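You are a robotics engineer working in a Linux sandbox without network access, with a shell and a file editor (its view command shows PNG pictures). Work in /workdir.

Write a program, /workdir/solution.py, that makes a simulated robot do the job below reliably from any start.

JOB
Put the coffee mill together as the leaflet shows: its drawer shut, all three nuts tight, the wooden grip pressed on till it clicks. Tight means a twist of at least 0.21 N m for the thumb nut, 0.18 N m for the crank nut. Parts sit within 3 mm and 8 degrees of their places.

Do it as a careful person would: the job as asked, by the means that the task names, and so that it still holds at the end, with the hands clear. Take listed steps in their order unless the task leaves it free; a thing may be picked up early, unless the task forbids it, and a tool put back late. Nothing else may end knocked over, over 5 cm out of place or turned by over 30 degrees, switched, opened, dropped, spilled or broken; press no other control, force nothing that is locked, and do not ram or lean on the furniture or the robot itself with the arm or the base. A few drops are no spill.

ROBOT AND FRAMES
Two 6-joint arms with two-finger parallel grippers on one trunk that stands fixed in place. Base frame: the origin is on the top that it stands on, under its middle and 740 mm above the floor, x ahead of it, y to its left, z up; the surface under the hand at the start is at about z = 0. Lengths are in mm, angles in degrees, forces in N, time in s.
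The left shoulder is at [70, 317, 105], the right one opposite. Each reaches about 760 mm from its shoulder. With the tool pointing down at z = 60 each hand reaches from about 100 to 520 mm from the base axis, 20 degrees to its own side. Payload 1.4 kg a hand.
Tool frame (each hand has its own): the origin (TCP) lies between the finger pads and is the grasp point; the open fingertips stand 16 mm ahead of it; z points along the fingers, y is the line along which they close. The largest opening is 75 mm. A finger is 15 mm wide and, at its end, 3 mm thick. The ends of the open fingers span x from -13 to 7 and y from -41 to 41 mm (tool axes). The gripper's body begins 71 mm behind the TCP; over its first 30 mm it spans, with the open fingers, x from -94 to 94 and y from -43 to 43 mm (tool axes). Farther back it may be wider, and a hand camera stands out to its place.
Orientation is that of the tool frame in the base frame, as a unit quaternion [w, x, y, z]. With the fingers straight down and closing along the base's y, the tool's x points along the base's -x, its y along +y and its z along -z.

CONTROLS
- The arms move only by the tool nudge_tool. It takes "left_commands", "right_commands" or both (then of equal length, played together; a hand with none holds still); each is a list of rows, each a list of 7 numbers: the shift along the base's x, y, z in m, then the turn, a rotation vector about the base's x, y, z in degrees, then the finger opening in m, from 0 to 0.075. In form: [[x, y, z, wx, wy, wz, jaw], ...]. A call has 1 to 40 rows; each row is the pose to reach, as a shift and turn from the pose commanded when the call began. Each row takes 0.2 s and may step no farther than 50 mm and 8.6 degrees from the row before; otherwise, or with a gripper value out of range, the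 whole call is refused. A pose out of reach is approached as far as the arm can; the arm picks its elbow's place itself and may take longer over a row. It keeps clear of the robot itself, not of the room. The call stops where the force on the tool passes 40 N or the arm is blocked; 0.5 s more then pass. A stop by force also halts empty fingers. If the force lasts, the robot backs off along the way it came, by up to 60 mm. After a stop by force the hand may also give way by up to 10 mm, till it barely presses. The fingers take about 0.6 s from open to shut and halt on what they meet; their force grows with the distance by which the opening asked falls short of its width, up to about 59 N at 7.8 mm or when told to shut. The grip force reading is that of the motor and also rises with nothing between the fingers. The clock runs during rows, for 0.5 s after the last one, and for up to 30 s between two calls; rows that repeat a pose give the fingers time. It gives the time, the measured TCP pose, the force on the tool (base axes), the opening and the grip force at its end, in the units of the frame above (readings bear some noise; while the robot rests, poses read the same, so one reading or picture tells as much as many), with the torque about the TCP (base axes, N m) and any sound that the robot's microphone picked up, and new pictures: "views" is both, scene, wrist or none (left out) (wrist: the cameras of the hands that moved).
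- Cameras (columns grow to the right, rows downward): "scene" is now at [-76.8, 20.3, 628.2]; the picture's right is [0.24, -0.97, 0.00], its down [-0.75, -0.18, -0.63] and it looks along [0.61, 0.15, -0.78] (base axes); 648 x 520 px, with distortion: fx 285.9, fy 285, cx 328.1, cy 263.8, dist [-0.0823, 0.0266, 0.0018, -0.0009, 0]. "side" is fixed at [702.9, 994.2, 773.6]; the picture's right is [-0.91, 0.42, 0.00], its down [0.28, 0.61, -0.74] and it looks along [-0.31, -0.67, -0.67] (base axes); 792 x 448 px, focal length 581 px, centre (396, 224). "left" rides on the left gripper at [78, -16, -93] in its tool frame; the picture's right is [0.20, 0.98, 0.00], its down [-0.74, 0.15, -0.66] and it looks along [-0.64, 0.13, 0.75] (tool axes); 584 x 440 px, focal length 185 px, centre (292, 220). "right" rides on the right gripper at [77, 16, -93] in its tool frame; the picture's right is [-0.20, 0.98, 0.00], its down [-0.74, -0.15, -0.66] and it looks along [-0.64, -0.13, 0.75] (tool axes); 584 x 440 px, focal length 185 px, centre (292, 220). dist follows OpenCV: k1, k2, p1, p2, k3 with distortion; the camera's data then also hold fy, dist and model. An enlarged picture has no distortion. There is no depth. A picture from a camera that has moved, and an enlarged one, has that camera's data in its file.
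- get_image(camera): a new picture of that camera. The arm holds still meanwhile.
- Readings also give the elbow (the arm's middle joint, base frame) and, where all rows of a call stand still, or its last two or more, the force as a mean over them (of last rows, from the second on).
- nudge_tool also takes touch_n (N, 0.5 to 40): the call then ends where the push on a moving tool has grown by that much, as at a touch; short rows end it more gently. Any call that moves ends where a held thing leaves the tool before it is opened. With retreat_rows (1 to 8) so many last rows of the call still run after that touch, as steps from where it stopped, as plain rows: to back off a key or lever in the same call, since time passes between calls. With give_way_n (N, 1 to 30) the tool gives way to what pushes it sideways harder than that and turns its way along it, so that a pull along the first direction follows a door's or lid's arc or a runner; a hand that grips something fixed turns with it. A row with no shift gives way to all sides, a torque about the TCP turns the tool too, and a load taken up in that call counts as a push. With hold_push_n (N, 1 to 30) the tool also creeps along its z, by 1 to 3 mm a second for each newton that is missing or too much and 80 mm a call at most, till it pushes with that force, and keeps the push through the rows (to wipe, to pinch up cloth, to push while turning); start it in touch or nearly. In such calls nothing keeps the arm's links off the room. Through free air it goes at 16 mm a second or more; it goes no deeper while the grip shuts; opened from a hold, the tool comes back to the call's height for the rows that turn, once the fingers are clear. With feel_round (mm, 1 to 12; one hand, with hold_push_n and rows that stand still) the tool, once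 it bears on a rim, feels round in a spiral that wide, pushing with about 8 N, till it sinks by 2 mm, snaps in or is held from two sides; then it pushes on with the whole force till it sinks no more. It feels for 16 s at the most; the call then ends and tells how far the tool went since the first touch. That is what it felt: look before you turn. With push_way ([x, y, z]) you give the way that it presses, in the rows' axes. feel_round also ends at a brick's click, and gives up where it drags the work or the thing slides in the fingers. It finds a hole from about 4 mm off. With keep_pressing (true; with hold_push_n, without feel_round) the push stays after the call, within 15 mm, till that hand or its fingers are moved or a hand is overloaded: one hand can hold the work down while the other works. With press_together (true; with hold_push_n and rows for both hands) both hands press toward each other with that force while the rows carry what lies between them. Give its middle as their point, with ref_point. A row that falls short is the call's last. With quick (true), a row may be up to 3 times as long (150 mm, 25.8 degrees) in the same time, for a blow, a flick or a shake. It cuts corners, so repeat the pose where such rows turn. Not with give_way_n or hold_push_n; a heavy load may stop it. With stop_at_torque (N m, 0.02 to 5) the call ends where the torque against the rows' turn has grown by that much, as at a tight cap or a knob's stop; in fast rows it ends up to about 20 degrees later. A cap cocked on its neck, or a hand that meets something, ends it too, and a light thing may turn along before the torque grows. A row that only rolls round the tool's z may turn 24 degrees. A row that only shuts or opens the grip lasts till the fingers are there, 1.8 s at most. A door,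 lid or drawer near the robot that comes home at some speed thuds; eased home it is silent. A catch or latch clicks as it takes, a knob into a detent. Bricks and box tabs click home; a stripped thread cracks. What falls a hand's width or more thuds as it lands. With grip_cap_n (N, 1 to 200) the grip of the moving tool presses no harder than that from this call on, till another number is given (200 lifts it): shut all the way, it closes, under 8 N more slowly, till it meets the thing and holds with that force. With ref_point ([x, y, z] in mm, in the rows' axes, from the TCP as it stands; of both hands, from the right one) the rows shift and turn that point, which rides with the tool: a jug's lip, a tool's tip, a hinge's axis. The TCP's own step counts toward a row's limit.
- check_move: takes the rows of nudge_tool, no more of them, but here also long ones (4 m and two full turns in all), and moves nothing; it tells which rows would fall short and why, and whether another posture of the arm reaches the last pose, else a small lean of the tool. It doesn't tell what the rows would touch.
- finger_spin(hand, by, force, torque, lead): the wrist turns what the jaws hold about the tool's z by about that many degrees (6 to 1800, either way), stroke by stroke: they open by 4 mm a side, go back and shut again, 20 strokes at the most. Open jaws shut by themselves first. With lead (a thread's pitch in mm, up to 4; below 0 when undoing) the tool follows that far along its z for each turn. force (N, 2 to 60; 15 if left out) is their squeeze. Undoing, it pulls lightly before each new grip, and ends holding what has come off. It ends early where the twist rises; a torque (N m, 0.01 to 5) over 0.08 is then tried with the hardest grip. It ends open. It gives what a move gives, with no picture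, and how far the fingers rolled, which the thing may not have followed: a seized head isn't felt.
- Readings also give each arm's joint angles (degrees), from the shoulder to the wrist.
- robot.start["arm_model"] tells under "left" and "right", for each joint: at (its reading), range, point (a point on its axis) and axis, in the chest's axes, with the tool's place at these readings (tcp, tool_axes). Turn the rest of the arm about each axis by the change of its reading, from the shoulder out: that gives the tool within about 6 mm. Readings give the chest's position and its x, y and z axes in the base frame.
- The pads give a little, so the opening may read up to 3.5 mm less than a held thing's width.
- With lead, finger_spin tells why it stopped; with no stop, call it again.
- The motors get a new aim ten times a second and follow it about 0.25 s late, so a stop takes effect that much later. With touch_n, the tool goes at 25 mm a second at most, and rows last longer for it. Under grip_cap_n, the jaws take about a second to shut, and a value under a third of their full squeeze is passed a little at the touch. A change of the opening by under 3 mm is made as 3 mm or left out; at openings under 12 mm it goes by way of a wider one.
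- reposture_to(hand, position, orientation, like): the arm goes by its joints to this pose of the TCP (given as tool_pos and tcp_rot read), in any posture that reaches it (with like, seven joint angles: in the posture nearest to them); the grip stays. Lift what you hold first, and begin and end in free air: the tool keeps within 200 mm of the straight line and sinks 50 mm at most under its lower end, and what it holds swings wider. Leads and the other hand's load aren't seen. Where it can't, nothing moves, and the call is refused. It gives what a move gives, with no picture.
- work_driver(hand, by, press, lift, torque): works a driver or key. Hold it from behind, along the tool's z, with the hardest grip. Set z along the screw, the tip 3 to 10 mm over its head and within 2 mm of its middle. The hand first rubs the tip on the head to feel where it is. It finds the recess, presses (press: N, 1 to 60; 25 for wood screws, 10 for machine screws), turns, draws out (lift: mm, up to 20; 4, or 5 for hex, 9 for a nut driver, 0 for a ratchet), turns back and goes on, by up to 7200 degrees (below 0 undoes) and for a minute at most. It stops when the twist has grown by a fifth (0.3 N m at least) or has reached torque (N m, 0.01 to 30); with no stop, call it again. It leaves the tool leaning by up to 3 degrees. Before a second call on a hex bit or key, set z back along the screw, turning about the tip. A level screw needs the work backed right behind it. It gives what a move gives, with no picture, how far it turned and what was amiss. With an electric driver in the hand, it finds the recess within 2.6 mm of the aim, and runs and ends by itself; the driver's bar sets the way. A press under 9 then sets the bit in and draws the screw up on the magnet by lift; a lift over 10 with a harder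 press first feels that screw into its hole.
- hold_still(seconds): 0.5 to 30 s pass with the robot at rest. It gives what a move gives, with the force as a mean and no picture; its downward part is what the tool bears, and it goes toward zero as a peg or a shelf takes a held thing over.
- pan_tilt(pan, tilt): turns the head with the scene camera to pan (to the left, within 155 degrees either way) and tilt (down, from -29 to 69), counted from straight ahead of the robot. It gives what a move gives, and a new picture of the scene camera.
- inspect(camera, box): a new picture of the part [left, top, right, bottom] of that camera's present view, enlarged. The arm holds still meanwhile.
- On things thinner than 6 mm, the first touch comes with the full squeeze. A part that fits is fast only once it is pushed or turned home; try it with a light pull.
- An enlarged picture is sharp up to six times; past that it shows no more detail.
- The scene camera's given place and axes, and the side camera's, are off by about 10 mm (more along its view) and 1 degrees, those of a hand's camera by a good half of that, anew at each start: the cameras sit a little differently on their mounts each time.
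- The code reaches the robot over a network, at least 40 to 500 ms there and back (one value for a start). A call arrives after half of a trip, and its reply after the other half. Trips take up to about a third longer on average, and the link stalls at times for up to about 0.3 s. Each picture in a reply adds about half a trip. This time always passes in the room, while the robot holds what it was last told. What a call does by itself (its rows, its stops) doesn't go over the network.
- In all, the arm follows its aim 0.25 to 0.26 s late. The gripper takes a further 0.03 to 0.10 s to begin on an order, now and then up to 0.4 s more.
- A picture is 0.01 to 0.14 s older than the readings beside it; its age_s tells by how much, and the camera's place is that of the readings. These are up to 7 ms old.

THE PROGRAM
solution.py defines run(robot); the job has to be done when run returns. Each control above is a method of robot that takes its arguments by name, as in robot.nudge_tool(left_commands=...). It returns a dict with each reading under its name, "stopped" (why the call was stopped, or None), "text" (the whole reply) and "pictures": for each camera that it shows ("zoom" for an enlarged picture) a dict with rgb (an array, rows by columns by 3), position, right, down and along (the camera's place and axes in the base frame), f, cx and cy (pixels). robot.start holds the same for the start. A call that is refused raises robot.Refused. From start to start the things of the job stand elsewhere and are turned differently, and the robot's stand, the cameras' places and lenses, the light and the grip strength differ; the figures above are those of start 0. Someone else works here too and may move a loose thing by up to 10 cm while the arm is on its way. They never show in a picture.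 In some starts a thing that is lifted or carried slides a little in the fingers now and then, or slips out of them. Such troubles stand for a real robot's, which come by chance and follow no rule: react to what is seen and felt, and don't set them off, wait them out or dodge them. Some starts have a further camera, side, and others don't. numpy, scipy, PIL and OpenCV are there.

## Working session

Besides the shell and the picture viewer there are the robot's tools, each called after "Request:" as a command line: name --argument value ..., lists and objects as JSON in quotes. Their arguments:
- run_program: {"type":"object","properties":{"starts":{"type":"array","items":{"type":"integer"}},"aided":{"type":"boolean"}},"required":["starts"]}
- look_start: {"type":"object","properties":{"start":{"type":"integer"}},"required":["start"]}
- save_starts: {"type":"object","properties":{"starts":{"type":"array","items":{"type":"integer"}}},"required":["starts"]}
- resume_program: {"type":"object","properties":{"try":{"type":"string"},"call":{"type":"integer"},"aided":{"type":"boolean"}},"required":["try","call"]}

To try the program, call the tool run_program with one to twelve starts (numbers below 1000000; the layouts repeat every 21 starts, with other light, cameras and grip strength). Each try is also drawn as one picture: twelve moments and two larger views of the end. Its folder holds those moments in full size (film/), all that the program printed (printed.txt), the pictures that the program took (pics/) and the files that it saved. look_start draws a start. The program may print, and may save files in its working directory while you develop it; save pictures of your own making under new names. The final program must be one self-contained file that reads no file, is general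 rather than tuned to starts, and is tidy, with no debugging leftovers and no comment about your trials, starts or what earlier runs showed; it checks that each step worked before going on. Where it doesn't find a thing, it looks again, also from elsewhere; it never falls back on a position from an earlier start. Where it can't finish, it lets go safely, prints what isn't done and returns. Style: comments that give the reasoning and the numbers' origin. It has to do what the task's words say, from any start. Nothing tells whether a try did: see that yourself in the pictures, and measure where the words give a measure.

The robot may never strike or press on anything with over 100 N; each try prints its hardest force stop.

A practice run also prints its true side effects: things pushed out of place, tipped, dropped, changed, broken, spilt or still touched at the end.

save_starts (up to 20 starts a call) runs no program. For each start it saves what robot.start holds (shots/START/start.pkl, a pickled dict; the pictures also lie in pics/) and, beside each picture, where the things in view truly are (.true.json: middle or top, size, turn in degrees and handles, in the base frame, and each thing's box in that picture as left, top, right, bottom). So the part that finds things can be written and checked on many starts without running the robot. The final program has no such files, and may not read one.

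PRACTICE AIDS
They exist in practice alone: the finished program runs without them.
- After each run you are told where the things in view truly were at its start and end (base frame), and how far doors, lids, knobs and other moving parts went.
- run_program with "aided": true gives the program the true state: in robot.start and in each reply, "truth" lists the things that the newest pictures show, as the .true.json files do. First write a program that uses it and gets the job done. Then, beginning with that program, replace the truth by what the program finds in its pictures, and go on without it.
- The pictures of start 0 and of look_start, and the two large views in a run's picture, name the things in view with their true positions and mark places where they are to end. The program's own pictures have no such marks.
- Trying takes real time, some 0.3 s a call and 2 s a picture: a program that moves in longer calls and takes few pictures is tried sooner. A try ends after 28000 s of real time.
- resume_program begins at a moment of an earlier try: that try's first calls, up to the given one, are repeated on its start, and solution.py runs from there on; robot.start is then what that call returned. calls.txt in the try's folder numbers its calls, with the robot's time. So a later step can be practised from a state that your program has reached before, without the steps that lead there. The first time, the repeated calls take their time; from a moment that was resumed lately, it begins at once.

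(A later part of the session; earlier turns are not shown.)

```bash
cd /workdir && cat src/j_grasps.py; sed -n 1,90p src/f_room.py
```

```text
# --------------------------------------------------------------------------------------
# How each part can be gripped, and how it goes on.
# --------------------------------------------------------------------------------------

class Grasp:
    """The tool's pose in a part's frame, the width between the pads, and how much it is disliked."""

    def __init__(self, width, tool, cost=0.0, opening=None):
        self.width, self.tool, self.cost = width, tool, cost
        self.opening = min(75.0, width + 16) if opening is None else opening
        self.put = None             # for a part that has fallen over: the pose in which it is set down again


def pinch(width, low, depth, lean, facing=0.0, point=(0, 0), cost=0.0):
    """The fingertips go down to `low`; the pads bear on `depth` mm above that, over `point`."""
    R = tool_rot(facing, lean)
    # The pad's middle line runs 19 degrees off the tool's z, and the tip is 11 mm wide.
    beyond = min(depth / 2 * math.tan(math.radians(lean - 19)), 10)
    tip = vec(*point, low + 5.5 * abs(math.sin(math.radians(lean)))) + beyond * along(facing)
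    return Grasp(width, pose(tip - R @ FINGER_TIP, R), cost + max(-lean, 0) / 10 + max(lean - 45, 0) / 10)


def pinch_at(width, point, lean, facing=0.0, inset=7.0):
    """A point is taken in the middle of the pads, `inset` mm from their tips."""
    R = tool_rot(facing, lean)
    return Grasp(width, pose(point - R @ (-2, 0, FINGER_TIP[2] - inset), R))


def in_stance(stance, grasp, cost=0.0):
    """A grasp that was given for a part as it rests on the table, in the part's own frame."""
    lift = max(1.5 - apply(grasp.tool, TIP_CORNERS)[:, 2].min(), 0)
    return Grasp(grasp.width, inv(stance) @ shifted(grasp.tool, lift * Z), grasp.cost + cost, min(75, grasp.width + 14))


def clears_table(T, grasp):
    """Whether the open hand is clear of the table when it has this grasp on a part at T."""
    balls = hand_balls(grasp.opening, vec(78, 0, -93))
    heights = apply(T @ grasp.tool, balls[:, :3])[:, 2] - balls[:, 3]
    return heights[:2 * len(FINGER_BALLS)].min() > -0.5 and heights[2 * len(FINGER_BALLS):].min() > 2


def clear_of(kind, grasps, play=2):
    """The grasps in which nothing but the pads touches the part."""
    blocks = placed_blocks(kind.blocks, np.eye(4))

    def clear(grasp, gap):
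        balls = hand_balls(gap, vec(78, 0, -93))
        return gaps_to(blocks, np.c_[apply(grasp.tool, balls[:, :3]), balls[:, 3]]).min() > 0.3

    return [grasp for grasp in grasps if clear(grasp, grasp.width + play) and clear(grasp, grasp.opening)]


# Above the spindle the arm needs a lean of 35 or more. Past 48 the camera meets the table,
# unless the fingertips stay higher. Much lean also reaches farthest; leaning back reaches nearest.
LEANS = (-33, -20, 0, 15, 28, 35, 41, 47)
ROUND = range(0, 360, 15)
GRASPS = {kind: [pinch(*numbers, lean) for lean in LEANS] for kind, numbers in (
    (WASHER, (19, 1.5, 6)), (CONE, (24, 1.5, 4)), (SLEEVE, (18, 8, 14)), (THUMB_NUT, (28.8, 5, 8)), (COVER, (58, 8.5, 7)),
    (GRIND_RING, (37, 2, 9)), (LOCK_RING, (26, 1.5, 6)), (CRANK_NUT, (27.4, 4, 10)), (BURR, (35.4, 10, 10)))}
GRASPS[COVER].append(pinch(58, 10, 4, 50, cost=2))
GRASPS[BURR].append(pinch(35.4, 13, 6, 51, cost=2))
GRASPS[SPINDLE] = clear_of(SPINDLE, [pinch(6, low, 25, lean, cost=abs(lean - 35) / 10) for low in (52, 72) for lean in (-10, 10, 25, 40, 55, 70)], 3)
# Should it come to lie on the table, the hand has to lean back to get it upright into the case.
GRASPS[SPINDLE] += [in_stance(SPINDLE.stances[0], pinch(6, 1.5, 9, lean), 12) for lean in (-35, -28, -20, -10)]
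GRASPS[HOPPER] = clear_of(HOPPER, [pinch(57, low, depth, lean, facing, cost=cost) for facing in range(0, 180, 15) for low, depth, leans, cost in (
    (25, 20, (15, 35, 45, 54), 0), (35, 20, (0, 45, 59), 1), (46, 9, (64,), 3)) for lean in leans])
GRASPS[CRANK] = clear_of(CRANK, [pinch(14, 1.5, 8, lean, facing, (32, 0)) for facing in (0, 180) for lean in LEANS]
                         + [pinch(23.8, 2.5, 10, lean, facing, cost=3) for facing in ROUND for lean in (0, 35, 46)]
                         + [pinch(8, 13, 12, lean, facing, (CRANK_THROW, 0), 9) for facing in ROUND for lean in (20, 50)])
# The grip lies on its side, so the lean on the mill is that on the table and 85 more.
GRASPS[GRIP] = ([pinch_at(24, (0, 0, 10), lean) for lean in (55, 65, 75, 85, 100, 115, 130)]
                + [pinch_at(24, (0, 0, 10), -lean, 180) for lean in (50, 65, 80, 95, 115)])
# The drawer goes in held across its box or, less firmly, by its front: 7.5 mm thick, and 11.3 below the box's rim.
GRASPS[DRAWER] = clear_of(DRAWER, [pinch(55, 18, 15, lean, facing, (0, y), y / 10) for lean in (-20, 0, 20, 35, 45, 52)
                                   for facing in (90, 270) for y in (14, 24, 34, 46)]
                          + [pinch(9.5, 37, 6, lean, facing, (0, -3.8), 6) for lean in (-15, 0, 15, 30, 45, 57) for facing in (0, 180)])
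# Grasps that only serve to put a part elsewhere: the drawer by whichever end is in reach, the grip by its ends.
SHIFTS = {DRAWER: clear_of(DRAWER, [pinch(55, 24, 10, lean, facing, (0, y), 7) for lean in (45, 55) for facing in (90, 270) for y in (60, 82)]
                           + [pinch(width, low, 7, lean, facing + turn, point, 12) for lean in (45, 55) for turn in (0, 180) for width, low, facing, point in (
                               (9.5, 34, 0, (-22, -2.5)), (9.5, 34, 0, (22, -2.5)), (3.4, 26, 0, (0, 94.3)), (18.5, 19, 90, (0, -24)))]),
          GRIP: [in_stance(GRIP.stances[0], pinch(38, 7, 12, lean, facing), 8) for lean in LEANS for facing in (90, 270)],
          SPINDLE: [in_stance(SPINDLE.stances[0], pinch(6, 1.5, 9, lean, facing, (x, 0)), 12 + abs(x) / 10)
                    for lean in (-20, 0, 20, 35, 47) for facing in (0, 180) for x in (-35, 0, 45)]}
# Where a part that has fallen over is pinched to right it, and its width there. The hopper and the crank have one for each stance.
WAISTS = {kind: [((0, 0, height), width)] for kind, height, width in (
    (WASHER, 4, 19), (CONE, 6, 24), (SLEEVE, 13.5, 18), (THUMB_NUT, 9.3, 28.8), (COVER, 11.5, 58), (GRIND_RING, 6, 37),
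    (LOCK_RING, 4, 26), (CRANK_NUT, 7, 27.4), (BURR, 10.5, 38.2), (GRIP, 13, 24))}
WAISTS[HOPPER] = [((0, 0, 38), 57), ((0, 0, 49), 57)]
WAISTS[CRANK] = [((CRANK_THROW, 0, 21), 8)] * 2 + [((32, 0, 5), 14)]
# It is shut by the knob: pinched, or else pushed with the side of the shut fingers.
DRAWER_SHUTS = (clear_of(DRAWER, [pinch(18.5, 19, 8, lean, facing, (0, -24)) for lean in (-25, -12, 0, 15, 40, 52) for facing in (90, 270)])
                + [Grasp(0, pinch(0, 17, 10, lean, facing, (0, -33.5)).tool, 6, 0) for lean in (-15, 0, 20, 35, 48) for facing in (0, 180)])
# The case can't be lifted. It is slid, pinched between the burr's recess and the top's edge.
CASE_GRASPS = [pinch(41.2, 82.5, 6, lean, facing, (0, y)) for lean in (-15, 0, 15, 30, 42, 52) for facing in (0, 180) for y in (-39.2, 39.2)]
# In the crank's frame: holding its pin, turning it by the grip, and squeezing the grip on against its underside.
PIN_GRASPS = [pinch_at(8, (CRANK_THROW, 0, 23), lean, facing) for lean in (50, 70, 90) for facing in ROUND]
KNOB_GRASPS = [pinch_at(27, (CRANK_THROW, 0, 34), lean, facing) for lean in (50, 70, 90) for facing in ROUND]
SQUEEZES = [Grasp(48, pose((CRANK_THROW, 0, 26), tool_rot(facing, 90) @ rz(roll)) @ pose((3, 0, -3)), opening=75) for facing in ROUND for roll in (-90, 90)]
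# Holes by which a thing out of reach can be raked in: their middles and radii.
HOOKS = {kind: [((0, 0, kind.height), 4.8)] for kind in (WASHER, THUMB_NUT, COVER, GRIND_RING, LOCK_RING)}
HOOKS.update({BURR: [((0, 0, BURR.height), 13.9)], CRANK: [((0, 0, 13.6), 4)], HOPPER: [((x, 0, 5.2), 4.9) for x in (-STUD_OUT, STUD_OUT)],
              DRAWER: [((0, y, 35.4), 20) for y in (24, 48, 72)]})


def askew_grasps(kind):
    """A last resort for putting a part elsewhere: each grasp, turned a little about its pads in every
    way. The lower finger is lifted off the table, and the higher one must still bear on the part."""
    stance, grasps = kind.stances[0], []
    for grasp, tilt, lean, turn in itertools.product(GRASPS[kind] + SHIFTS.get(kind, []), (0, -6, 6, -12, 12), (0, -6, 6), (0, 7)):
        T = stance @ grasp.tool
        T = turned(T, tilt * np.cross(T[:3, 1], Z) + lean * T[:3, 1] + turn * Z, apply(T, FINGER_TIP))
        lowest, slope = apply(T, TIP_CORNERS * (1, 0, 1))[:, 2].min(), abs(T[2, 1])
        lift = max(1.2 + slope * (grasp.width / 2 + 8) - lowest, 0)
        if lowest + lift + slope * grasp.width / 2 < apply(stance, kind.mesh.points)[:, 2].max() - 3:
            grasps.append(Grasp(grasp.width, inv(stance) @ shifted(T, lift * Z), grasp.cost + (abs(tilt) + abs(lean)) / 6, grasp.width + 10))
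    return clear_of(kind, grasps) if len(kind.blocks) > 1 else grasps


def set_down(kind, grasp):
    """The pose in which a part is put on the table from this grasp. It is tipped out of its usual stance no
    farther than the hand needs, and only where it falls back into that stance or stays in another one."""
    usual, options = kind.stances[0], []
    if grasp.put is not None:
        return grasp.put
    for sign in () if clears_table(usual, grasp) else (1, -1):
        poses = [kind.resting(usual[:3, :3] @ rot(sign * tip * grasp.tool[:3, 1])) for tip in range(0, 195, 3)]
        # Let go, it tips the way in which its middle sinks; 9 degrees are kept to spare.
        rising = np.diff([apply(T, kind.middle)[2] for T in poses]) > 0
        for k, T in enumerate(poses):
            falls_back, off = rising[1:k + 3].all(), kind.tips(T).min()
            if (falls_back or off < 8) and clears_table(T, grasp):
                options.append((3 * k + 2 * off * (not falls_back), T))
    return min(options, key=lambda option: option[0])[1] if options else usual


def landing(kind, T):
    """Where a part comes to rest that is set down at T."""
    return set_like(kind, T, kind.stances[kind.stance(T) if kind.tips(T).min() < 8 else 0])


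@functools.cache
def righting_grasps(kind, number):
    """The grasps on a part in an unusual stance. The hand can lean through some 85 degrees, so it takes
    the part leaning one way and sets it down leaning the other; one that is upside down needs two goes.
    Where it has rolled against something, it can only be taken by its ends and put elsewhere."""
    stance, (waist, width) = kind.stances[number], WAISTS[kind][(number - 1) % len(WAISTS[kind])]
    grasps = [in_stance(stance, pinch_at(width, apply(stance, waist), lean, facing, inset), 7 - inset)
              for lean in (-38, -33, -26, -15, 0, 20, 33, 41, 47, 53, 60) for facing in (0, 180) for inset in (4, 7)]
    grasps = [grasp for grasp in (clear_of(kind, grasps) if len(kind.blocks) > 1 else grasps) if clears_table(stance, grasp)]
    for grasp in grasps:
        grasp.put = set_down(kind, grasp)
    if on_its_side(stance):
        point, length = (apply(stance, (32, 0, 5)), 10) if kind is CRANK else (apply(stance, kind.middle), kind.height)
        for lean, facing in itertools.product(LEANS, (90, 270)):
            grasps.append(in_stance(stance, pinch_at(length, point + kind.radius / 8 * Z * (kind is not CRANK), lean, facing), 5))
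            grasps[-1].put = stance
    for grasp in grasps:
        grasp.cost += kind.tips(grasp.put)[0] / 4
    return grasps


def likes(kind, T=None):
    """The turns that leave a part as it was. On its side it can at most be turned end for end."""
    if T is None or not on_its_side(T):
        return [pose(R=rz(turn)) for turn in range(0, 360, kind.period or 15)]
    ends_alike = kind in (WASHER, SLEEVE, GRIND_RING, LOCK_RING, BURR)
    return [np.eye(4)] + [turned(np.eye(4), 180 * T[2, :3], kind.middle)] * ends_alike


def backed_off(T, distance):
    """The pose from which the tool comes in: between straight above and straight behind."""
    return shifted(T, distance * unit(2 * Z - T[:3, 2]))


class Fitting:
    """How a part goes on; all heights are those of its bottom. It ends at `seat`, may catch at the
    `gates` unless it is within `capture` mm, and is let go at `release`. Where its turn matters,
    a miss is also answered with the `twists`."""

    def __init__(self, seat, gates, capture, release=None, twists=(0,), hover=None):
        self.seat, self.gates, self.capture, self.twists = seat, gates, capture, twists
        self.release = seat if release is None else release
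        self.hover = gates[0] + 12 if hover is None else hover


SPINDLE_TOP, SQUARE_END = SPINDLE_FOOT + SPINDLE_LENGTH, SPINDLE_FOOT + SQUARE_TOP
DRAWER_SEAT = pose((0, -54.9, 14))
# The first three rings slide the last of their way, since the hand can't follow them down the spindle.
FITTINGS = {BURR: Fitting(HEX_FLOOR, [CASE_TOP], 1.3, twists=(0, 0, 3, -3)),
            SPINDLE: Fitting(SPINDLE_FOOT, [HEX_FLOOR], 1.3, hover=114),
            WASHER: Fitting(85, [SPINDLE_TOP, SQUARE_END], 3, 140),
            CONE: Fitting(93, [SPINDLE_TOP, SQUARE_END], 3, 140),
            SLEEVE: Fitting(115, [SPINDLE_TOP, SQUARE_END], 3, 162),
            HOPPER: Fitting(CASE_TOP, [STUD_TOP], 1.6, twists=(0, 0, 1.5, -1.5, 0, 3, -3), hover=SPINDLE_TOP + 8),
            THUMB_NUT: Fitting(94.6, [STUD_TOP], 1.5, 102.3),
            COVER: Fitting(142, [SPINDLE_TOP, SQUARE_END, 147.3], 2.5),
            GRIND_RING: Fitting(158, [SPINDLE_TOP, SQUARE_END], 3, 159.5),
            LOCK_RING: Fitting(170, [SPINDLE_TOP, SQUARE_END], 3, 171.5),
            CRANK: Fitting(178, [SPINDLE_TOP, SQUARE_END], 1.2, twists=(0, 0, 14, -14, 30, -30)),
            CRANK_NUT: Fitting(191.4, [SPINDLE_TOP], 1.5, 198),
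            GRIP: Fitting(188, [206], 1.4, 194)}


def seat_of(kind, crank=0.0, stud=0.0):
    """A part's place in the case's frame, when the crank points that way."""
    if kind is DRAWER:
        return DRAWER_SEAT
    T = flat(stud, 0, crank if kind in (CRANK, GRIP) else 0, FITTINGS[kind].seat)
    return T @ pose((CRANK_THROW, 0, 0)) if kind is GRIP else T


def mill_blocks(C, before, crank=0.0):
    """The case at C with the parts that go on before this one. The thumb nuts hide beside the hopper."""
    kinds = itertools.takewhile(lambda kind: kind is not before, [DRAWER, *FITTINGS])
    return [placed_blocks(CASE.blocks, C)] + [placed_blocks(kind.blocks, C @ seat_of(kind, crank)) for kind in kinds if kind is not THUMB_NUT]


# --------------------------------------------------------------------------------------
# Keeping clear. The arm is a heap of balls (x, y, z, radius); everything else is blocks.
# --------------------------------------------------------------------------------------

def finger_balls():
    balls = []
    for z in (13.9, 10, 5, 0, -6, -13, -21, -30, -40, -50):
        front, back, thick = (np.interp(z, FINGER[:, 0], FINGER[:, k]) for k in (2, 3, 5))
        radius = thick / 2
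        count = int((front - back) / max(5, 1.5 * radius)) + 1
        balls += [(x, radius, z, radius) for x in np.linspace(back + 0.7 * radius, front - 0.7 * radius, count)]
    return np.array(balls + [(x, 16, -60, 12) for x in np.linspace(-84, -4, 6)])


FINGER_BALLS = finger_balls()
FINGERS = slice(12, 12 + 2 * len(FINGER_BALLS))         # where they are among a whole arm's balls
# The rack housing and the motor behind it, each with 3 mm to spare.
BODY_BALLS = np.array([(x, y, -74, 15) for x in np.linspace(-79, -9, 5) for y in np.linspace(-34, 34, 5)]
                      + [(-44, 0, z, 34) for z in (-100, -125, -150)] + [(-76, 0, -105, 20)])
# What is always there: the head's pole, and the arms' columns and foot plates.
POLE = [post(45, 0, 70), post(28, 70, 700)]
FOOT = [post(52, 0, 150), slab(-39, 39, -102, 102, 0, 11)]
# The controller keeps the hand 18.5 mm from these; they are fitted to its answers, within some 4 mm.
GUARDED_POLE, GUARDED_FOOT, GUARDED_SHOULDER = [post(39, 0, 40)], [post(48, 0, 116), slab(-21, 21, -96, 96, 0, 43)], [post(46, 0, 195)]
FIXTURES = [lathe([(52, 0), (52, 20), (28, 70)], "black", False, 12), lathe([(26, z) for z in range(0, 560, 60)], "black", False, 12).at(pose(R=ry(-16)))] + [
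    mesh.at(flat(*ARM_FOOT[side][:2])) for side in SIDES
    for mesh in (cuboid(-37, 37, -101, 101, 0, 8, "black"), lathe([(42, 0), (56, 80), (56, 150)], "black", False, 12))]
DICE = np.random.default_rng(0)
SPHERE = np.array([unit(v) for v in itertools.product((-1, 0, 1), repeat=3) if any(v)])


def hand_balls(gap, camera):
    one = FINGER_BALLS + (0, gap / 2, 0, 0)
    stalk = [(*(vec(-16, 0, -110) * (1 - share) + camera * share), 8) for share in np.linspace(0.1, 0.85, 7)]
    return np.vstack([one, one * (1, -1, 1, 1), BODY_BALLS, stalk, [(*(camera + (5, 0, -6)), 19)]])


def link_balls(side, q):
    """Balls of the upper arm, forearm and wrist, with 8 mm to spare; and the tool's pose."""
    shoulder, elbow, wrist, cross, T = arm_points(side, q)
    knee = elbow + rz(q[0]) @ ry(q[1] + q[2]) @ vec(FOREARM[0], 0, 55)
    steps = np.linspace(0, 1, 5)[:, None]
    centres = np.vstack([shoulder + (0.2 + 0.8 * steps) * (elbow - shoulder), knee + steps * (wrist - knee), (wrist + cross) / 2, cross])
    return np.c_[centres, [50] * 5 + [42] * 5 + [45, 45]], T


def placed_blocks(blocks, T):
    """Blocks in the base frame: x, y, cosine, sine, half length, half width, rounding, bottom, top."""
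    blocks = np.asarray(blocks, float)
    centres = apply(T, np.c_[blocks[:, :2], np.zeros(len(blocks))])
    return np.c_[centres[:, :2], np.tile(T[:2, 0], (len(blocks), 1)), blocks[:, 2:5], blocks[:, 5:] + T[2, 3]]


def gaps_to(blocks, balls):
    """The distance from each ball (rows) to each block (columns); below 0 they overlap."""
    dx, dy = balls[:, :1] - blocks[:, 0], balls[:, 1:2] - blocks[:, 1]
    u = np.abs(dx * blocks[:, 2] + dy * blocks[:, 3]) - blocks[:, 4]
    v = np.abs(dy * blocks[:, 2] - dx * blocks[:, 3]) - blocks[:, 5]
    aside = np.hypot(np.maximum(u, 0), np.maximum(v, 0)) + np.minimum(np.maximum(u, v), 0) - blocks[:, 6]
    above = np.maximum(blocks[:, 7] - balls[:, 2:3], balls[:, 2:3] - blocks[:, 8])
    return np.hypot(np.maximum(aside, 0), np.maximum(above, 0)) + np.minimum(np.maximum(aside, above), 0) - balls[:, 3:]


def blocks_near(blocks, balls):
    reach = blocks[:, 4:7].sum(1, keepdims=True) + 60
    return ((blocks[:, :2] + reach > balls[:, :2].min(0)) & (blocks[:, :2] - reach < balls[:, :2].max(0))).all(1)


def least_gap(balls, others):
    return float((cdist(balls[:, :3], others[:, :3]) - balls[:, 3:] - others[:, 3]).min())


def balls_of(kind):
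    """Balls that fill a part's blocks, for when it is carried."""
    balls = []
    for x, y, a, b, rounding, low, high in kind.blocks:
        half = vec(a + rounding, b + rounding, (high - low) / 2)
        radius = min(half.min(), 12)
        grid = [np.linspace(-h + radius, h - radius, math.ceil((h - radius) / max(radius, 6)) + 1) for h in half]
        for u, v, w in itertools.product(*grid):
            out = math.hypot(u, v) / max(rounding - radius, 1e-6) if a == b == 0 else 0
            balls.append((x + u / max(out, 1), y + v / max(out, 1), (low + high) / 2 + w, radius))
    return np.array(balls)


def swept(a, b):
    """The most that any point of the arm moves between two sets of joint angles, in mm."""
    return float(np.abs(b - a) @ vec(11, 11, 8, 5, 3.5, 2.2))
```

```bash
cd /workdir && sed -n 90,247p src/f_room.py; cat tmp/sim.py
```

```text
    return float(np.abs(b - a) @ vec(11, 11, 8, 5, 3.5, 2.2))


class Room:
    """What one arm has to keep clear of, and paths through it."""

    def __init__(self, side, bearings, blocks, other_arm, limits=()):
        self.side, self.bearings, self.camera, self.other_arm = side, bearings, bearings.mount(side)[:3, 3], other_arm
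        feet = [flat(*ARM_FOOT[name][:2]) for name in (side, SIDES[side == "left"])]
        own, other = (placed_blocks(FOOT, foot) for foot in feet)
        self.column, self.solids = own[:1], np.vstack([placed_blocks(POLE, np.eye(4)), own[1:], other, *blocks])
        self.robot = np.vstack([self.solids[:len(POLE)], own, other, placed_blocks([post(75, 0, 400)], feet[1])])
        self.guarded = np.vstack([placed_blocks(GUARDED_POLE, np.eye(4)), placed_blocks(GUARDED_FOOT, feet[0]),
                                  placed_blocks(GUARDED_FOOT + GUARDED_SHOULDER, feet[1])])
        self.limits = np.vstack([np.empty((0, 9)), *limits])        # the wall and the like, which the upper arm can't reach
        self.barred, self._hands = (), {}                           # joint angles that the controller has turned down

    def balls(self, q, gap, load=None):
        """The arm at these true joint angles; `load` is balls in the tool frame."""
        if gap not in self._hands:
            self._hands[gap] = hand_balls(gap, self.camera)
        hand = self._hands[gap] if load is None else np.vstack([self._hands[gap], load])
        links, T = link_balls(self.side, q)
        return np.vstack([links, np.c_[apply(T, hand[:, :3]), hand[:, 3]]])

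    def gaps(self, q, balls):
        """The clearance of each ball."""
        links, hand = balls[:FINGERS.start], balls[FINGERS.start:]
        gaps = balls[:, 2] - balls[:, 3]
        # With the wrist over its own column, the controller no longer knows which way to swing.
        own = min(gaps_to(self.column, hand).min() - 3, self.leeway(q, balls) + 4, least_gap(hand[-40:], links[:4]),
                  ((links[[9, 11], :2] - ARM_FOOT[self.side][:2]) @ along(q[0])[:2]).min() - 50)
        # The controller itself keeps the arm off the robot, so a third of the margin does there.
        gaps[0] = min(gaps[0], 3 * own, gaps_to(self.limits, balls[4:]).min(initial=999), *(swept(q, p) / 4 for p in self.barred))
        if self.other_arm is not None:
            # It wants up to 45 mm between the arms, and the usual margin of 18 then leaves 55.
            gaps[0] = min(gaps[0], 0.4 * (least_gap(balls[::2], self.other_arm) - 10))
        near = blocks_near(self.solids, balls)
        return np.minimum(gaps, gaps_to(self.solids[near], balls).min(1)) if near.any() else gaps

    def leeway(self, q, balls):
        """How far the hand is from where the controller stops it, up to 30 mm. That goes by the readings."""
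        hand = balls[FINGERS.start:FINGERS.stop + len(BODY_BALLS) + 8]
        if gaps_to(self.guarded, hand[::3]).min() > 60:
            return 30.0
        misread = forward(self.side, q - self.bearings.bend(self.side, q)) @ inv(forward(self.side, q))
        gaps = gaps_to(self.guarded, np.c_[apply(misread, hand[:, :3]), hand[:, 3]]).min(1) - 18.5
        return min(gaps[:2 * len(FINGER_BALLS)].min(), gaps.min() + 4, 30.0)        # the body's balls have room to spare

    def crowding(self, balls):
        """By how much the arm comes within 55 mm of the robot, where the controller may refuse to go."""
        return max(55 - gaps_to(self.robot, balls[5::2]).min(), 0)

    def at_joints(self, q, gap, load=None):
        return float(self.gaps(q, self.balls(q, gap, load)).min())

    def at(self, T, gap, load=None):
        """The clearance at a tool pose; -99 if it is out of reach."""
        q = solve_arm(self.side, T)
        return -99.0 if q is None or (q < JOINT_LOW).any() or (q > JOINT_HIGH).any() else self.at_joints(q, gap, load)

    def free_share(self, a, b, gap, load, margin):
        """How much of the straight run between two sets of joint angles keeps the margin."""
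        travel, done, good = swept(a, b), 0.0, 0.0
        while done < travel:
            clear = self.at_joints(a + (b - a) * done / travel, gap, load)
            if clear < margin:
                return good / travel
            good = done
            done += max(6.0, min(clear, 60) - margin / 2)
        return 1.0

    def path(self, a, b, gap, load=None, margin=18):
        """Joint angles to pass through from a to b, or None. Grows a tree from each end till they meet."""
        # The ends may lie close to things, so each first rises to where the margin holds.
        ends = [self.way_out(q, gap, load, margin) for q in (a, b)]
        margin = min(margin, *(self.at_joints(end[-1], gap, load) - 1 for end in ends))
        if margin < 2:
            return None

        def share(p, q):
            return self.free_share(p, q, gap, load, margin)

        def grow(tree, goal, partly):
            """Gives the new branch, if it gets to the goal."""
            branch = min(tree, key=lambda branch: norm(branch[-1] - goal))
            got = share(branch[-1], goal)
            if got == 1 or partly and got * norm(goal - branch[-1]) > 6:
                tree.append(branch + [goal if got == 1 else branch[-1] + 0.75 * got * (goal - branch[-1])])
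                return tree[-1] if got == 1 else None

        trees = [[[end[-1]]] for end in ends]
        way = [ends[0][-1], ends[1][-1]] if share(ends[0][-1], ends[1][-1]) == 1 else None
        for attempt in range(5000):
            if way:
                break
            # Halfway and higher is tried first; later the guesses stray ever farther.
            guess = a + (b - a) * DICE.uniform(-0.1, 1.1, 6) + DICE.normal(0, min(8 + attempt, 40), 6) - vec(0, 20, 5, 15, 0, 0) * DICE.uniform(0, 1.5)
            if attempt > 300 and attempt % 4 < 2:
                # An arm that is hemmed in has to feel its way out from where its tree has got to.
                guess = trees[attempt % 2][DICE.integers(len(trees[attempt % 2]))][-1] + DICE.normal(0, (8, 12, 12, 15, 20, 25))
            guess = np.clip(guess, JOINT_LOW + vec(0, 0, 15, 0, 0, 0), JOINT_HIGH)
            # The hand never points within 40 degrees of straight up, nor swings round behind the robot.
            if guess[1:4].sum() > 40 and abs(guess[0]) < max(100, abs(a[0]) + 5, abs(b[0]) + 5) and self.at_joints(guess, gap, load) >= margin:
                grown = [grow(tree, guess, attempt > 60) for tree in trees]
                if all(grown):
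                    way = grown[0] + grown[1][-2::-1]
        if way is None:
            return None
        short = [way[0]]
        while len(way) > 1:
            way = way[next(k for k in range(len(way) - 1, 0, -1) if k == 1 or share(way[0], way[k]) == 1):]
            short.append(way[0])
        return ends[0][:-1] + (short if load is None else self.kept_low(short, gap, load, margin)) + ends[1][-2::-1]

    def kept_low(self, way, gap, load, margin):
        """A thing is best carried low and over bare table: if it slips from under 70 mm it stays where it
        falls, and from higher up it bounces and rolls off. Bends a path that way, one point at a time."""
        def marked(q):
            T = forward(self.side, q)
            x, y, z = apply(T, load[:, :3].mean(0))
            return q, T, 1 + z / 80 + 2 * np.clip(1 - gaps_to(self.solids, np.array([(x, y, 15, 0)])).min() / 80, 0, 1)

        def cost(*marks):
            """Each stretch counts by the time that it takes."""
            return sum(norm(vec(*apart(A, B)) / (40, 7.5)) * (r + s) for (_, A, r), (_, B, s) in itertools.pairwise(marks))

        marks = [marked(a + (b - a) * share) for a, b in itertools.pairwise(way)
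                 for share in np.linspace(0, 1, math.ceil(swept(a, b) / 130), endpoint=False)] + [marked(way[-1])]
        for k in list(range(1, len(marks) - 1)) * 100:
            before, now, after = marks[k - 1:k + 2]
            smooth = now[0] + ((before[0] + after[0]) / 2 - now[0]) * DICE.uniform(0, 0.8, 6)
            q = solve_arm(self.side, shifted(forward(self.side, smooth), DICE.normal((0, 0, -8), 14)))
            if q is None or (q < JOINT_LOW + 3).any() or (q > JOINT_HIGH - 3).any() or cost(before, marked(q), after) >= cost(before, now, after):
                continue
            # The hand cuts corners by some 10 mm, so these points keep that much more clear.
            if self.at_joints(q, gap, load) > 30 and all(self.free_share(p, q, gap, load, margin) == 1 for p in (before[0], after[0])):
                marks[k] = marked(q)
        return [mark[0] for mark in marks]

    def way_out(self, q, gap, load, margin):
        """Short steps from q, to ever more clearance, till the margin holds."""
        way, clear = [q], self.at_joints(q, gap, load)
        while clear < margin + 2 and len(way) < 16:
            T = forward(self.side, way[-1])
            inward = unit((ARM_FOOT[self.side] - T[:3, 3]) * (1, 1, 0))
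            directions = [unit(d) for d in (Z, -T[:3, 2], Z + inward, inward, Z - inward, Z + T[:3, 1], Z - T[:3, 1], inward - Z / 4)]
            # Fingers that straddle something gain nothing till they are past it.
            for count in range(1, 7):
                gaps = [self.at(shifted(T, 8 * count * d), gap, load) for d in directions]
                if max(gaps, default=-99) > clear + 0.3:
                    break
                directions = [d for d, kept in zip(directions, gaps) if kept > clear - 0.7]
            else:
                break
            way += [solve_arm(self.side, shifted(T, 8 * (k + 1) * directions[np.argmax(gaps)])) for k in range(count)]
            clear = max(gaps)
        return way
"""Kinematic dry run of the whole job with perfect sight."""
from tmp.fake import *
import traceback
LEAF=pickle.load(open('/workdir/tmp/leaf.pkl','rb'))
def true_pose(t):
    k,off=NAMES[t['name']]
    if k is GRIP: return flat(*t['centre'][:2],t['yaw'])@pose(-apply(GRIP.stances[0],GRIP.middle)*(1,1,0))@GRIP.stances[0]
    return flat(*t['centre'][:2],t['yaw'],t['foot_top_z'][0])@pose((*off,0))
OUT=[]
def say(*a): OUT.append(' '.join(map(str,a))); V and print(*a,flush=True)
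class Fake(Mill):
    def __init__(s,k,jig=0):
        T,table,start,mounts=LEAF[k]; s.robot=None; s.arms={x:Arm(x,s) for x in SIDES}; s.take(start); s.bearings=Bearings(mounts); s.things=[]; s.table=table; s.clock=0; s.width={}; s.refuted=[]; s.spindle_drawn=False; s.shunned=[]; s.under_way=None
        rng=np.random.default_rng(jig); G=flat(*rng.normal(0,6,2),rng.normal(0,1)) if jig else np.eye(4)
        for t in L[str(k)]:
            th=Thing(NAMES[t['name']][0],G@true_pose(t),s); s.things.append(th)
            if th.kind is CASE: s.bearings.forget_case(th.lying,1,1)
            if th.kind is SPINDLE: s.things.append(Thing(BLOCK,flat(*th.lying[:2,3],yaw_of(th.lying)),s))
        s.things.append(Thing(LEAFLET,T,s))
    def survey(s):
        for arm in s.arms.values():
            arm.line(shifted(arm.T,20*Z)); arm.follow([arm.true_q,solve_arm(arm.side,parked(arm.side,arm.q[0]))],rest=1)
        s.park()
    def check_things(s): s.clock+=1.5
    def find_case(s,name): s.clock+=1; return True
    def sight_loose(s,t,name): s.clock+=1; return (None,Fit(t.T))
    def lay(s,*a): pass
    def sight_tilt(s,*a): pass
    def sight_seated(s,t,*a): s.clock+=1; return Fit(t.T)
    def sight_held(s,arm,*a,**k): s.clock+=1; return Fit(arm.held.T)
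    def close_on(s,arm,grasp,*a,**k): s.width[arm.side]=grasp.width; return Mill.close_on(s,arm,grasp,*a,**k)
    def sight_spindle(s,n): return None
    def reach_crank(s,way): s.width[way.side]=way.grasp.width; say('      crank hold',D(way),'crank %.0f'%s.crank, 'CRANKED'*(abs(s.crank)>20)); return Mill.reach_crank(s,way)
    def rake(s,t,way): s.width[way.side]=0; say('      RAKE',t.kind.name,D(way),t.middle[:2],way.extra); Mill.rake(s,t,way)
    def stroked(s,nut,*a): s.turns=nut.turned/360
    def screw(s,nut,way,helper=None): say('      screw',D(way)); s.turns=0; s.span=way.extra; Mill.screw(s,nut,way,helper)
    def take_thing(s,t,way): say('      take',t.kind.name,D(way),t.middle[:2]); Mill.take_thing(s,t,way)
    def put_down(s,way): say('      PUT DOWN',s.arms[way.side].held.kind.name,way.goal[:2,3]); Mill.put_down(s,way)
    def slide_case(s,way): say('      SLIDE',D(way),s.bearings.case()[:2,3],round(yaw_of(s.bearings.case())),'->',way.goal[:2,3],round(yaw_of(way.goal))); Mill.slide_case(s,way)
    def swing_crank(s,g,b): say('      SWING %.0f'%s.crank,g); Mill.swing_crank(s,g,b)
    def troubled(s,t): say('   TROUBLE',t,[f.name for f in traceback.extract_tb(t.__traceback__)][1:])
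def D(x): return '(%s lean %.0f sc %.0f %s)'%(x.side,math.degrees(math.acos(np.clip(-x.grasp.tool[2,2],-1,1))),x.score,x.extra if np.isscalar(x.extra) else '')
def play(self,aims,jaws=None,pressing=False,**o):
    b=self.rig; jaws=np.broadcast_to(self.jaw if jaws is None else jaws,len(aims)); b.clock+=0.2*len(aims)+0.8; prev=self.aim; f=3 if o.get('quick') else 1
    who=[x.name for x in traceback.extract_stack()][-5:-1]
    for A in aims:
        d,a=apart(prev,A); prev=A
        if d>50*f or a>8.6*f: say('   STEP TOO LONG',round(d),round(a,1),who)
        if slack(self.side,A)<-4 : say('   REACH',round(slack(self.side,A)),who); break
    self.aim=self.read=aims[-1]; self.q=solve_arm(self.side,self.aim); self.jaw=float(jaws[-1])
    if self.jaw>self.gap or self.jaw>b.width.get(self.side,0): self.gap=self.jaw
    else: self.gap=max(b.width.get(self.side,0)-1,0)
    self.buckled=False
    other=self.other; g=least_gap(b.arm_balls(self.side,self.true_q,self.gap),b.arm_balls(other.side,other.true_q,other.gap))
    if g<0: say('   ARMS TOUCH',round(g),who)
    return dict(text='click',stopped='torque' if 'stop_at_torque' in o and b.turns>6 else None)
Arm.play=play
def may_reach(self,T,jaw):
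    room=self.rig.room(self); q=solve_arm(self.side,T); return room.leeway(q,room.balls(q,jaw))>float(os.environ.get('GAP',3))
Arm.may_reach=may_reach
g['print']=lambda *a:None
def go(k,jig=0):
    OUT.clear(); b=Fake(k,jig); t0=time.process_time(); ok=True
    for step in b.steps():
        say('  ',step[0],'%.0fs cpu %.0f'%(b.clock,time.process_time()-t0))
        try: b.insist(*step[1:])
        except Trouble as e: say('FAILED',step[0],e); ok=False; break
        except Exception: say('CRASH',traceback.format_exc()); ok=False; break
    if ok: b.stand_clear()
    txt='\n'.join(OUT); open(f'/workdir/tmp/sim{k}.txt','w').write(txt+'\n')
    print(k,'OK' if ok else OUT[-1][-600:],'sim %.0f cpu %.0f'%(b.clock,time.process_time()-t0),{w:txt.count(w) for w in ('PUT DOWN','RAKE','SLIDE','SWING','CRANKED','would meet','TROUBLE','TOO LONG','REACH','TOUCH') if w in txt},flush=True)
    return b
V=False
if __name__=='__main__':
    V=len(sys.argv)==2
    for k in sys.argv[1:]: go(*map(int,k.split(':')))
```

```bash
cd /workdir && cat src/c_parts.py | sed -n 1,158p; grep -n "def tool_rot" -A12 src/a_geom.py; grep -n "FINGER" src/a_geom.py src/b_mesh.py src/c_parts.py | head
```

```text
# --------------------------------------------------------------------------------------
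# The mill's parts. Sizes were measured by fitting these meshes to enlarged pictures.
# A part's frame lies at the bottom of its bore, z up. For keeping clear of it, a part is a
# few upright blocks: (x, y, half length, half width, rounding, bottom, top).
# --------------------------------------------------------------------------------------

CASE_TOP, HEX_FLOOR, STUD_OUT, STUD_TOP = 89.0, 81.0, 60.0, 109.0
SPINDLE_FOOT, SPINDLE_LENGTH, SQUARE_TOP = 65.0, 141.0, 128.0
SPINDLE_IN_BLOCK, CRANK_THROW = 10.0, 70.0


def post(radius, low, high, x=0.0, y=0.0):
    return x, y, 0, 0, radius, low, high


def slab(x0, x1, y0, y1, low, high, rounding=0.0):
    return (x0 + x1) / 2, (y0 + y1) / 2, (x1 - x0) / 2 - rounding, (y1 - y0) / 2 - rounding, rounding, low, high


def ring(radius, height, paint):
    """Its edges are chamfered, so they show 0.65 mm inside its true height."""
    return lathe([(radius, 0.65), (radius, height - 0.65), (4.8, height - 0.65), (4.8, 0.65)], paint)


def stadium(x0, x1, radius):
    return np.array([vec(x, 0) + radius * along(a + turn)[:2] for x, turn in ((x1, 0), (x0, 180))
                     for a in np.linspace(-90, 90, 13)])


def case_mesh():
    plate = rounded(156, 120, 6)
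    recess = polygon(37.1, 6, 6)[[0, 1, 1, 1, 1, 2, 2, 2, 2, 3, 3, 4, 4, 4, 4, 5, 5, 5, 5, 0]] + plate * 1e-5
    stud = lathe([(3.9, CASE_TOP), (3.9, STUD_TOP - 1), (2.9, STUD_TOP)], "steel", False, 24)
    return join([cuboid(-75.5, 75.5, -79.7, 63.7, 0, 14, "plinth"),
                 cuboid(-65.8, -30.3, -54.9, 54.9, 14, 54, "walnut"), cuboid(30.3, 65.8, -54.9, 54.9, 14, 54, "walnut"),
                 cuboid(-30.3, 30.3, 45, 54.9, 14, 54, "walnut"),
                 cuboid(-65.8, 65.8, -54.9, 54.9, 54, 79, "walnut"), cuboid(-25, 25, -55.4, -54.9, 64.8, 75.3, "label"),
                 loft([level(plate, 81.2), level(plate, CASE_TOP), level(recess, CASE_TOP), level(recess, 79)], "walnut", True),
                 lathe([(7.9, 81), (7.9, 81.2), (4.25, 81.2), (4.25, 81)], "steel"),
                 stud.at(flat(STUD_OUT, 0)), stud.at(flat(-STUD_OUT, 0))])


def drawer_mesh():
    outer = np.array([(-27.5, 0), (27.5, 0), (27.5, 96), (-27.5, 96)])
    inner = np.array([(-24.1, 3.8), (24.1, 3.8), (24.1, 92.6), (-24.1, 92.6)])
    knob = lathe([(7.45, 0), (9.55, 19.5), (6, 22.5)], "brass", False, 24)
    return join([loft([level(outer, 0), level(outer, 35.4), level(inner, 35.4), level(inner, 4.9)], "beech"),
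                 cuboid(-35, 35, -7.5, 0, 0, 43.6, "beech"), knob.at(pose((0, -7.5, 23.8), rx(90)))])


def hopper_mesh():
    cup = lathe([(28.9, 0), (28.9, 5.2), (25.1, 5.2), (28.1, 22), (29, 58.3), (25.5, 58.3), (23.5, 20), (20, 0)], "red")
    lug = prism(stadium(20, STUD_OUT, 14.9), 0, 5.2, "red") + lathe([(4.9, 5.2), (4.9, 5.21)], "red", False).at(flat(STUD_OUT, 0))
    return join([cup, lug, lug.at(flat(0, 0, 180))])


def crank_mesh():
    hub = circle(11.9, 32)
    hole = polygon(7.2, 4, 32, 45)[np.arange(32) - 4]
    pin = lathe([(10.9, 0), (10.9, 10), (4, 10), (4, 28)], ["iron", "iron", "steel"], False)
    return join([loft([level(hub, 0), level(hub, 13.6), level(hole, 13.6), level(hole, 0)], "iron", True),
                 cuboid(9.6, CRANK_THROW - 8.4, -7, 7, 0, 10, "iron"), pin.at(flat(CRANK_THROW, 0))])


def spindle_mesh():
    return join([lathe([(4, 0), (4, 14), (8, 14), (8, 18)], "steel", False, 24),
                 prism(polygon(6, 4, 4, 45), 18, SQUARE_TOP, "steel"),
                 lathe([(3, SQUARE_TOP), (3, SPINDLE_LENGTH - 0.8), (2.2, SPINDLE_LENGTH)], "steel", False, 24)])


def leaflet_mesh():
    """An A3 board that leans back on a prop."""
    return cuboid(-210, 210, 0, 2, 0, 300, "paper").at(pose(R=rx(-30)))


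class Kind:
    """A sort of part. `period` is the turn after which it looks the same, 0 if it is round. A knurled
    part is pictured with a `margin` around it, so that its ridges stay within a pixel of its round mesh.
    Its `stances` are the poses in which it can rest on the table, the usual one first; they are given
    as the angle by which its axis is tipped toward x, and its turn about that axis."""

    def __init__(self, name, mesh, blocks=None, period=0, margin=0, stances=((0, 0),)):
        self.name, self.mesh, self.period, self.margin = name, mesh, period, margin
        low, high = mesh.points.min(0), mesh.points.max(0)
        self.middle, self.height = (low + high) / 2, high[2]
        self.radius = float(np.linalg.norm(mesh.points[:, :2] - self.middle[:2], axis=1).max())
        self.blocks = np.array(blocks or [post(self.radius, 0, self.height)], float)
        self.stances = [self.resting(ry(tip) @ rz(turn)) for tip, turn in stances]
        self.ups = np.array([[stance[2, :3] @ rz(turn) for turn in range(0, 360, period or 5)] for stance in self.stances])
        # Its main paint, and the area that this shows from above and a little aside.
        paints = mesh.paints_under(self.stances[0][2, :3])
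        facing = np.maximum(mesh.normals @ (unit((0.3, -0.3, 1)) @ self.stances[0][:3, :3]), 0) * mesh.areas * (paints != "mirror")
        self.paint_area, self.paint = max((facing[paints == paint].sum(), str(paint)) for paint in set(paints))

    def resting(self, R):
        """Its pose when it is turned by R and set on the table, with its middle over the origin."""
        return pose((*-(R @ self.middle)[:2], 0 if R[2, 2] > 0.9999 else -(self.mesh.points @ R[2]).min()), R)

    def stance(self, T):
        """The number of the stance that comes nearest to a pose."""
        return int(np.argmin(self.tips(T)))

    def tips(self, T):
        """The angle by which a pose is tipped out of each stance."""
        return np.degrees(np.arccos(np.clip((self.ups @ T[2, :3]).max(1), -1, 1)))


UPRIGHT, ON_EDGE, ON_SIDE, UPSIDE_DOWN = (0, 0), (90, 0), (90, 90), (180, 0)
CASE = Kind("mill case", case_mesh(), [slab(-76, 76, -80, 64, 0, 14), slab(-66, 66, -55, 55, 14, 81),
                                       slab(-78, 78, -60, 60, 81, CASE_TOP, 6),
                                       post(4, CASE_TOP, STUD_TOP, STUD_OUT), post(4, CASE_TOP, STUD_TOP, -STUD_OUT)], 360)
LEAFLET = Kind("leaflet", leaflet_mesh(), [slab(-215, 215, 14 * k - 3, 200, 0, 27 * (k + 1)) for k in range(10)], 360)
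BLOCK = Kind("spindle's block", prism(rounded(60.2, 60.2, 2, 3), 0, 25.5, "beech"), [slab(-30, 30, -30, 30, 0, 26)], 90)
DRAWER = Kind("drawer", drawer_mesh(), [slab(-27.5, -24, 0, 96, 0, 36), slab(24, 27.5, 0, 96, 0, 36), slab(-27.5, 27.5, 92, 96, 0, 36),
                                        slab(-27.5, 27.5, 0, 96, 0, 5), slab(-35, 35, -7.6, 0, 0, 44), slab(-9.4, 9.4, -30, -7, 14, 33.3)], 360)
BURR = Kind("outer burr", loft([level(polygon(35.4, 6), 0), level(polygon(35.4, 6), 21), level(circle(13.9), 21), level(circle(14.1), 0)], "steel", True),
            period=60, stances=(UPRIGHT, ON_SIDE))
SPINDLE = Kind("spindle", spindle_mesh(), [post(8, 14, 18), post(4, 0, SQUARE_TOP), post(3, SQUARE_TOP, SPINDLE_LENGTH)], 90, stances=((92.3, 0),))
WASHER = Kind("thrust washer", ring(9.5, 8, "bronze"), stances=(UPRIGHT, ON_EDGE))
CONE = Kind("cone burr", lathe([(11.9, 0), (11.8, 9), (8, 22), (4.65, 22), (4.65, 0)], "steel"), stances=(UPRIGHT, (106, 0), UPSIDE_DOWN))
SLEEVE = Kind("sleeve", ring(9, 27, "white"), stances=(UPRIGHT, ON_EDGE))
HOPPER = Kind("hopper", hopper_mesh(), [post(29, 0, 58.5), slab(-75, 75, -15, 15, 0, 5.2, 15)], 180, stances=(UPRIGHT, ON_SIDE, (180, 90)))
THUMB_NUT = Kind("thumb nut", lathe([(8, 0), (8, 4.8), (14.4, 4.8), (14.4, 13.8), (4.4, 13.8), (4.4, 0)], ["brass"] + ["black"] * 4 + ["brass"]),
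                 margin=50, stances=(UPRIGHT, ON_EDGE, UPSIDE_DOWN))
COVER = Kind("hopper cover", lathe([(23.7, 0), (23.7, 7), (29, 7), (29, 16), (4.8, 16), (4.8, 0)], "black"), stances=(UPRIGHT, ON_EDGE, UPSIDE_DOWN))
GRIND_RING = Kind("grind ring", ring(18.5, 12, "brass"), stances=(UPRIGHT, ON_EDGE))
LOCK_RING = Kind("lock ring", ring(13, 8, "blue"), stances=(UPRIGHT, ON_EDGE))
CRANK = Kind("crank arm", crank_mesh(), [post(12, 0, 14), slab(0, CRANK_THROW, -7, 7, 0, 10), post(11, 0, 10, CRANK_THROW), post(4, 10, 28, CRANK_THROW)],
             360, stances=(UPRIGHT, ON_SIDE, (90, -90), (170, 180)))
CRANK_NUT = Kind("crank nut", lathe([(3.3, 10), (3.3, 0.5), (13.7, 0.5), (13.7, 13), (12.95, 14.3), (10.2, 17.3), (7, 19.1), (2, 20)], ["black"] + ["steel"] * 6, False),
                 margin=60, stances=(UPRIGHT, ON_EDGE, UPSIDE_DOWN))
GRIP = Kind("wooden grip", lathe([(4, 10), (4.5, 0), (12, 0), (12, 20.1), (13.9, 26), (12.9, 33), (6.8, 38)], ["black"] + ["beech"] * 2 + ["oak"] * 3, False),
            stances=((85.5, 0), UPRIGHT, UPSIDE_DOWN))
CRANK_HUB = lathe([(11.9, 0), (11.9, 13.6)], "iron", False)
SPINDLE_END = lathe([(3, SPINDLE_FOOT + SQUARE_TOP), (3, SPINDLE_FOOT + SPINDLE_LENGTH - 0.8), (2.2, SPINDLE_FOOT + SPINDLE_LENGTH)], "steel", False, 24)

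# --------------------------------------------------------------------------------------
# The hand, in the tool frame. A finger is a plate that widens and thickens toward its root.
# Its sections were fitted to the hand camera's pictures: z; the front edge's x at the inner and
# outer face; the back edge's x; how far the inner face stands back; the thickness.
# --------------------------------------------------------------------------------------

FINGER = np.array([(-60, 11.8, 7.2, -88, 3.5, 26), (-50, 11.8, 7.2, -63.8, 2.95, 21.7), (-28, 11.9, 7.4, -44, 1.75, 12.5),
                   (-11.9, 8, 5.7, -29.7, 0.75, 7.55), (2.4, 10.5, 5.7, -17.3, 0.1, 5), (15.3, 5.4, 5.4, -5.5, 0.1, 2.85)])
FINGER_TIP = vec(0, 0, 15.3)
TIP_CORNERS = np.array([(x, y, FINGER_TIP[2]) for x in (-5.5, 5.4) for y in (-2.9, 2.9)])       # of the shut fingers


def finger_mesh(gap):
    """Both fingers at an opening. They are matt black, so only their outline shows."""
    loops = np.array([[(inner, back_off, z), (outer, thick, z), (back, back_off + 3.1 - 0.1 * z, z), (back, back_off, z)]
                      for z, inner, outer, back, back_off, thick in FINGER])
    one = loft(loops + (0, gap / 2, 0), "black")
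    both = one + Mesh(one.points * (1, -1, 1), one.faces[:, ::-1], one.paints)
    both.creased[:] = False
    return both
118:def tool_rot(facing, lean=0.0):
119-    """Tool axes with the jaws closing level. The hand camera looks toward `facing`; a positive
120-    lean tips the fingers that way too (camera low), a negative one lifts the camera."""
121-    return rz(facing) @ ry(180 - lean)
122-
123-
124-# --------------------------------------------------------------------------------------
125-# Arm kinematics. The link lengths and ranges are those of robot.start["arm_model"].
126-# Joints, alike for both arms: azimuth, shoulder, elbow, wrist pitch, wrist yaw, roll.
127-# --------------------------------------------------------------------------------------
128-
129-SIDES = ("left", "right")
130-ARM_FOOT = {"left": vec(60, 300, 105), "right": vec(60, -300, 105)}
src/c_parts.py:145:FINGER = np.array([(-60, 11.8, 7.2, -88, 3.5, 26), (-50, 11.8, 7.2, -63.8, 2.95, 21.7), (-28, 11.9, 7.4, -44, 1.75, 12.5),
src/c_parts.py:147:FINGER_TIP = vec(0, 0, 15.3)
src/c_parts.py:148:TIP_CORNERS = np.array([(x, y, FINGER_TIP[2]) for x in (-5.5, 5.4) for y in (-2.9, 2.9)])       # of the shut fingers
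src/c_parts.py:154:                      for z, inner, outer, back, back_off, thick in FINGER])
```

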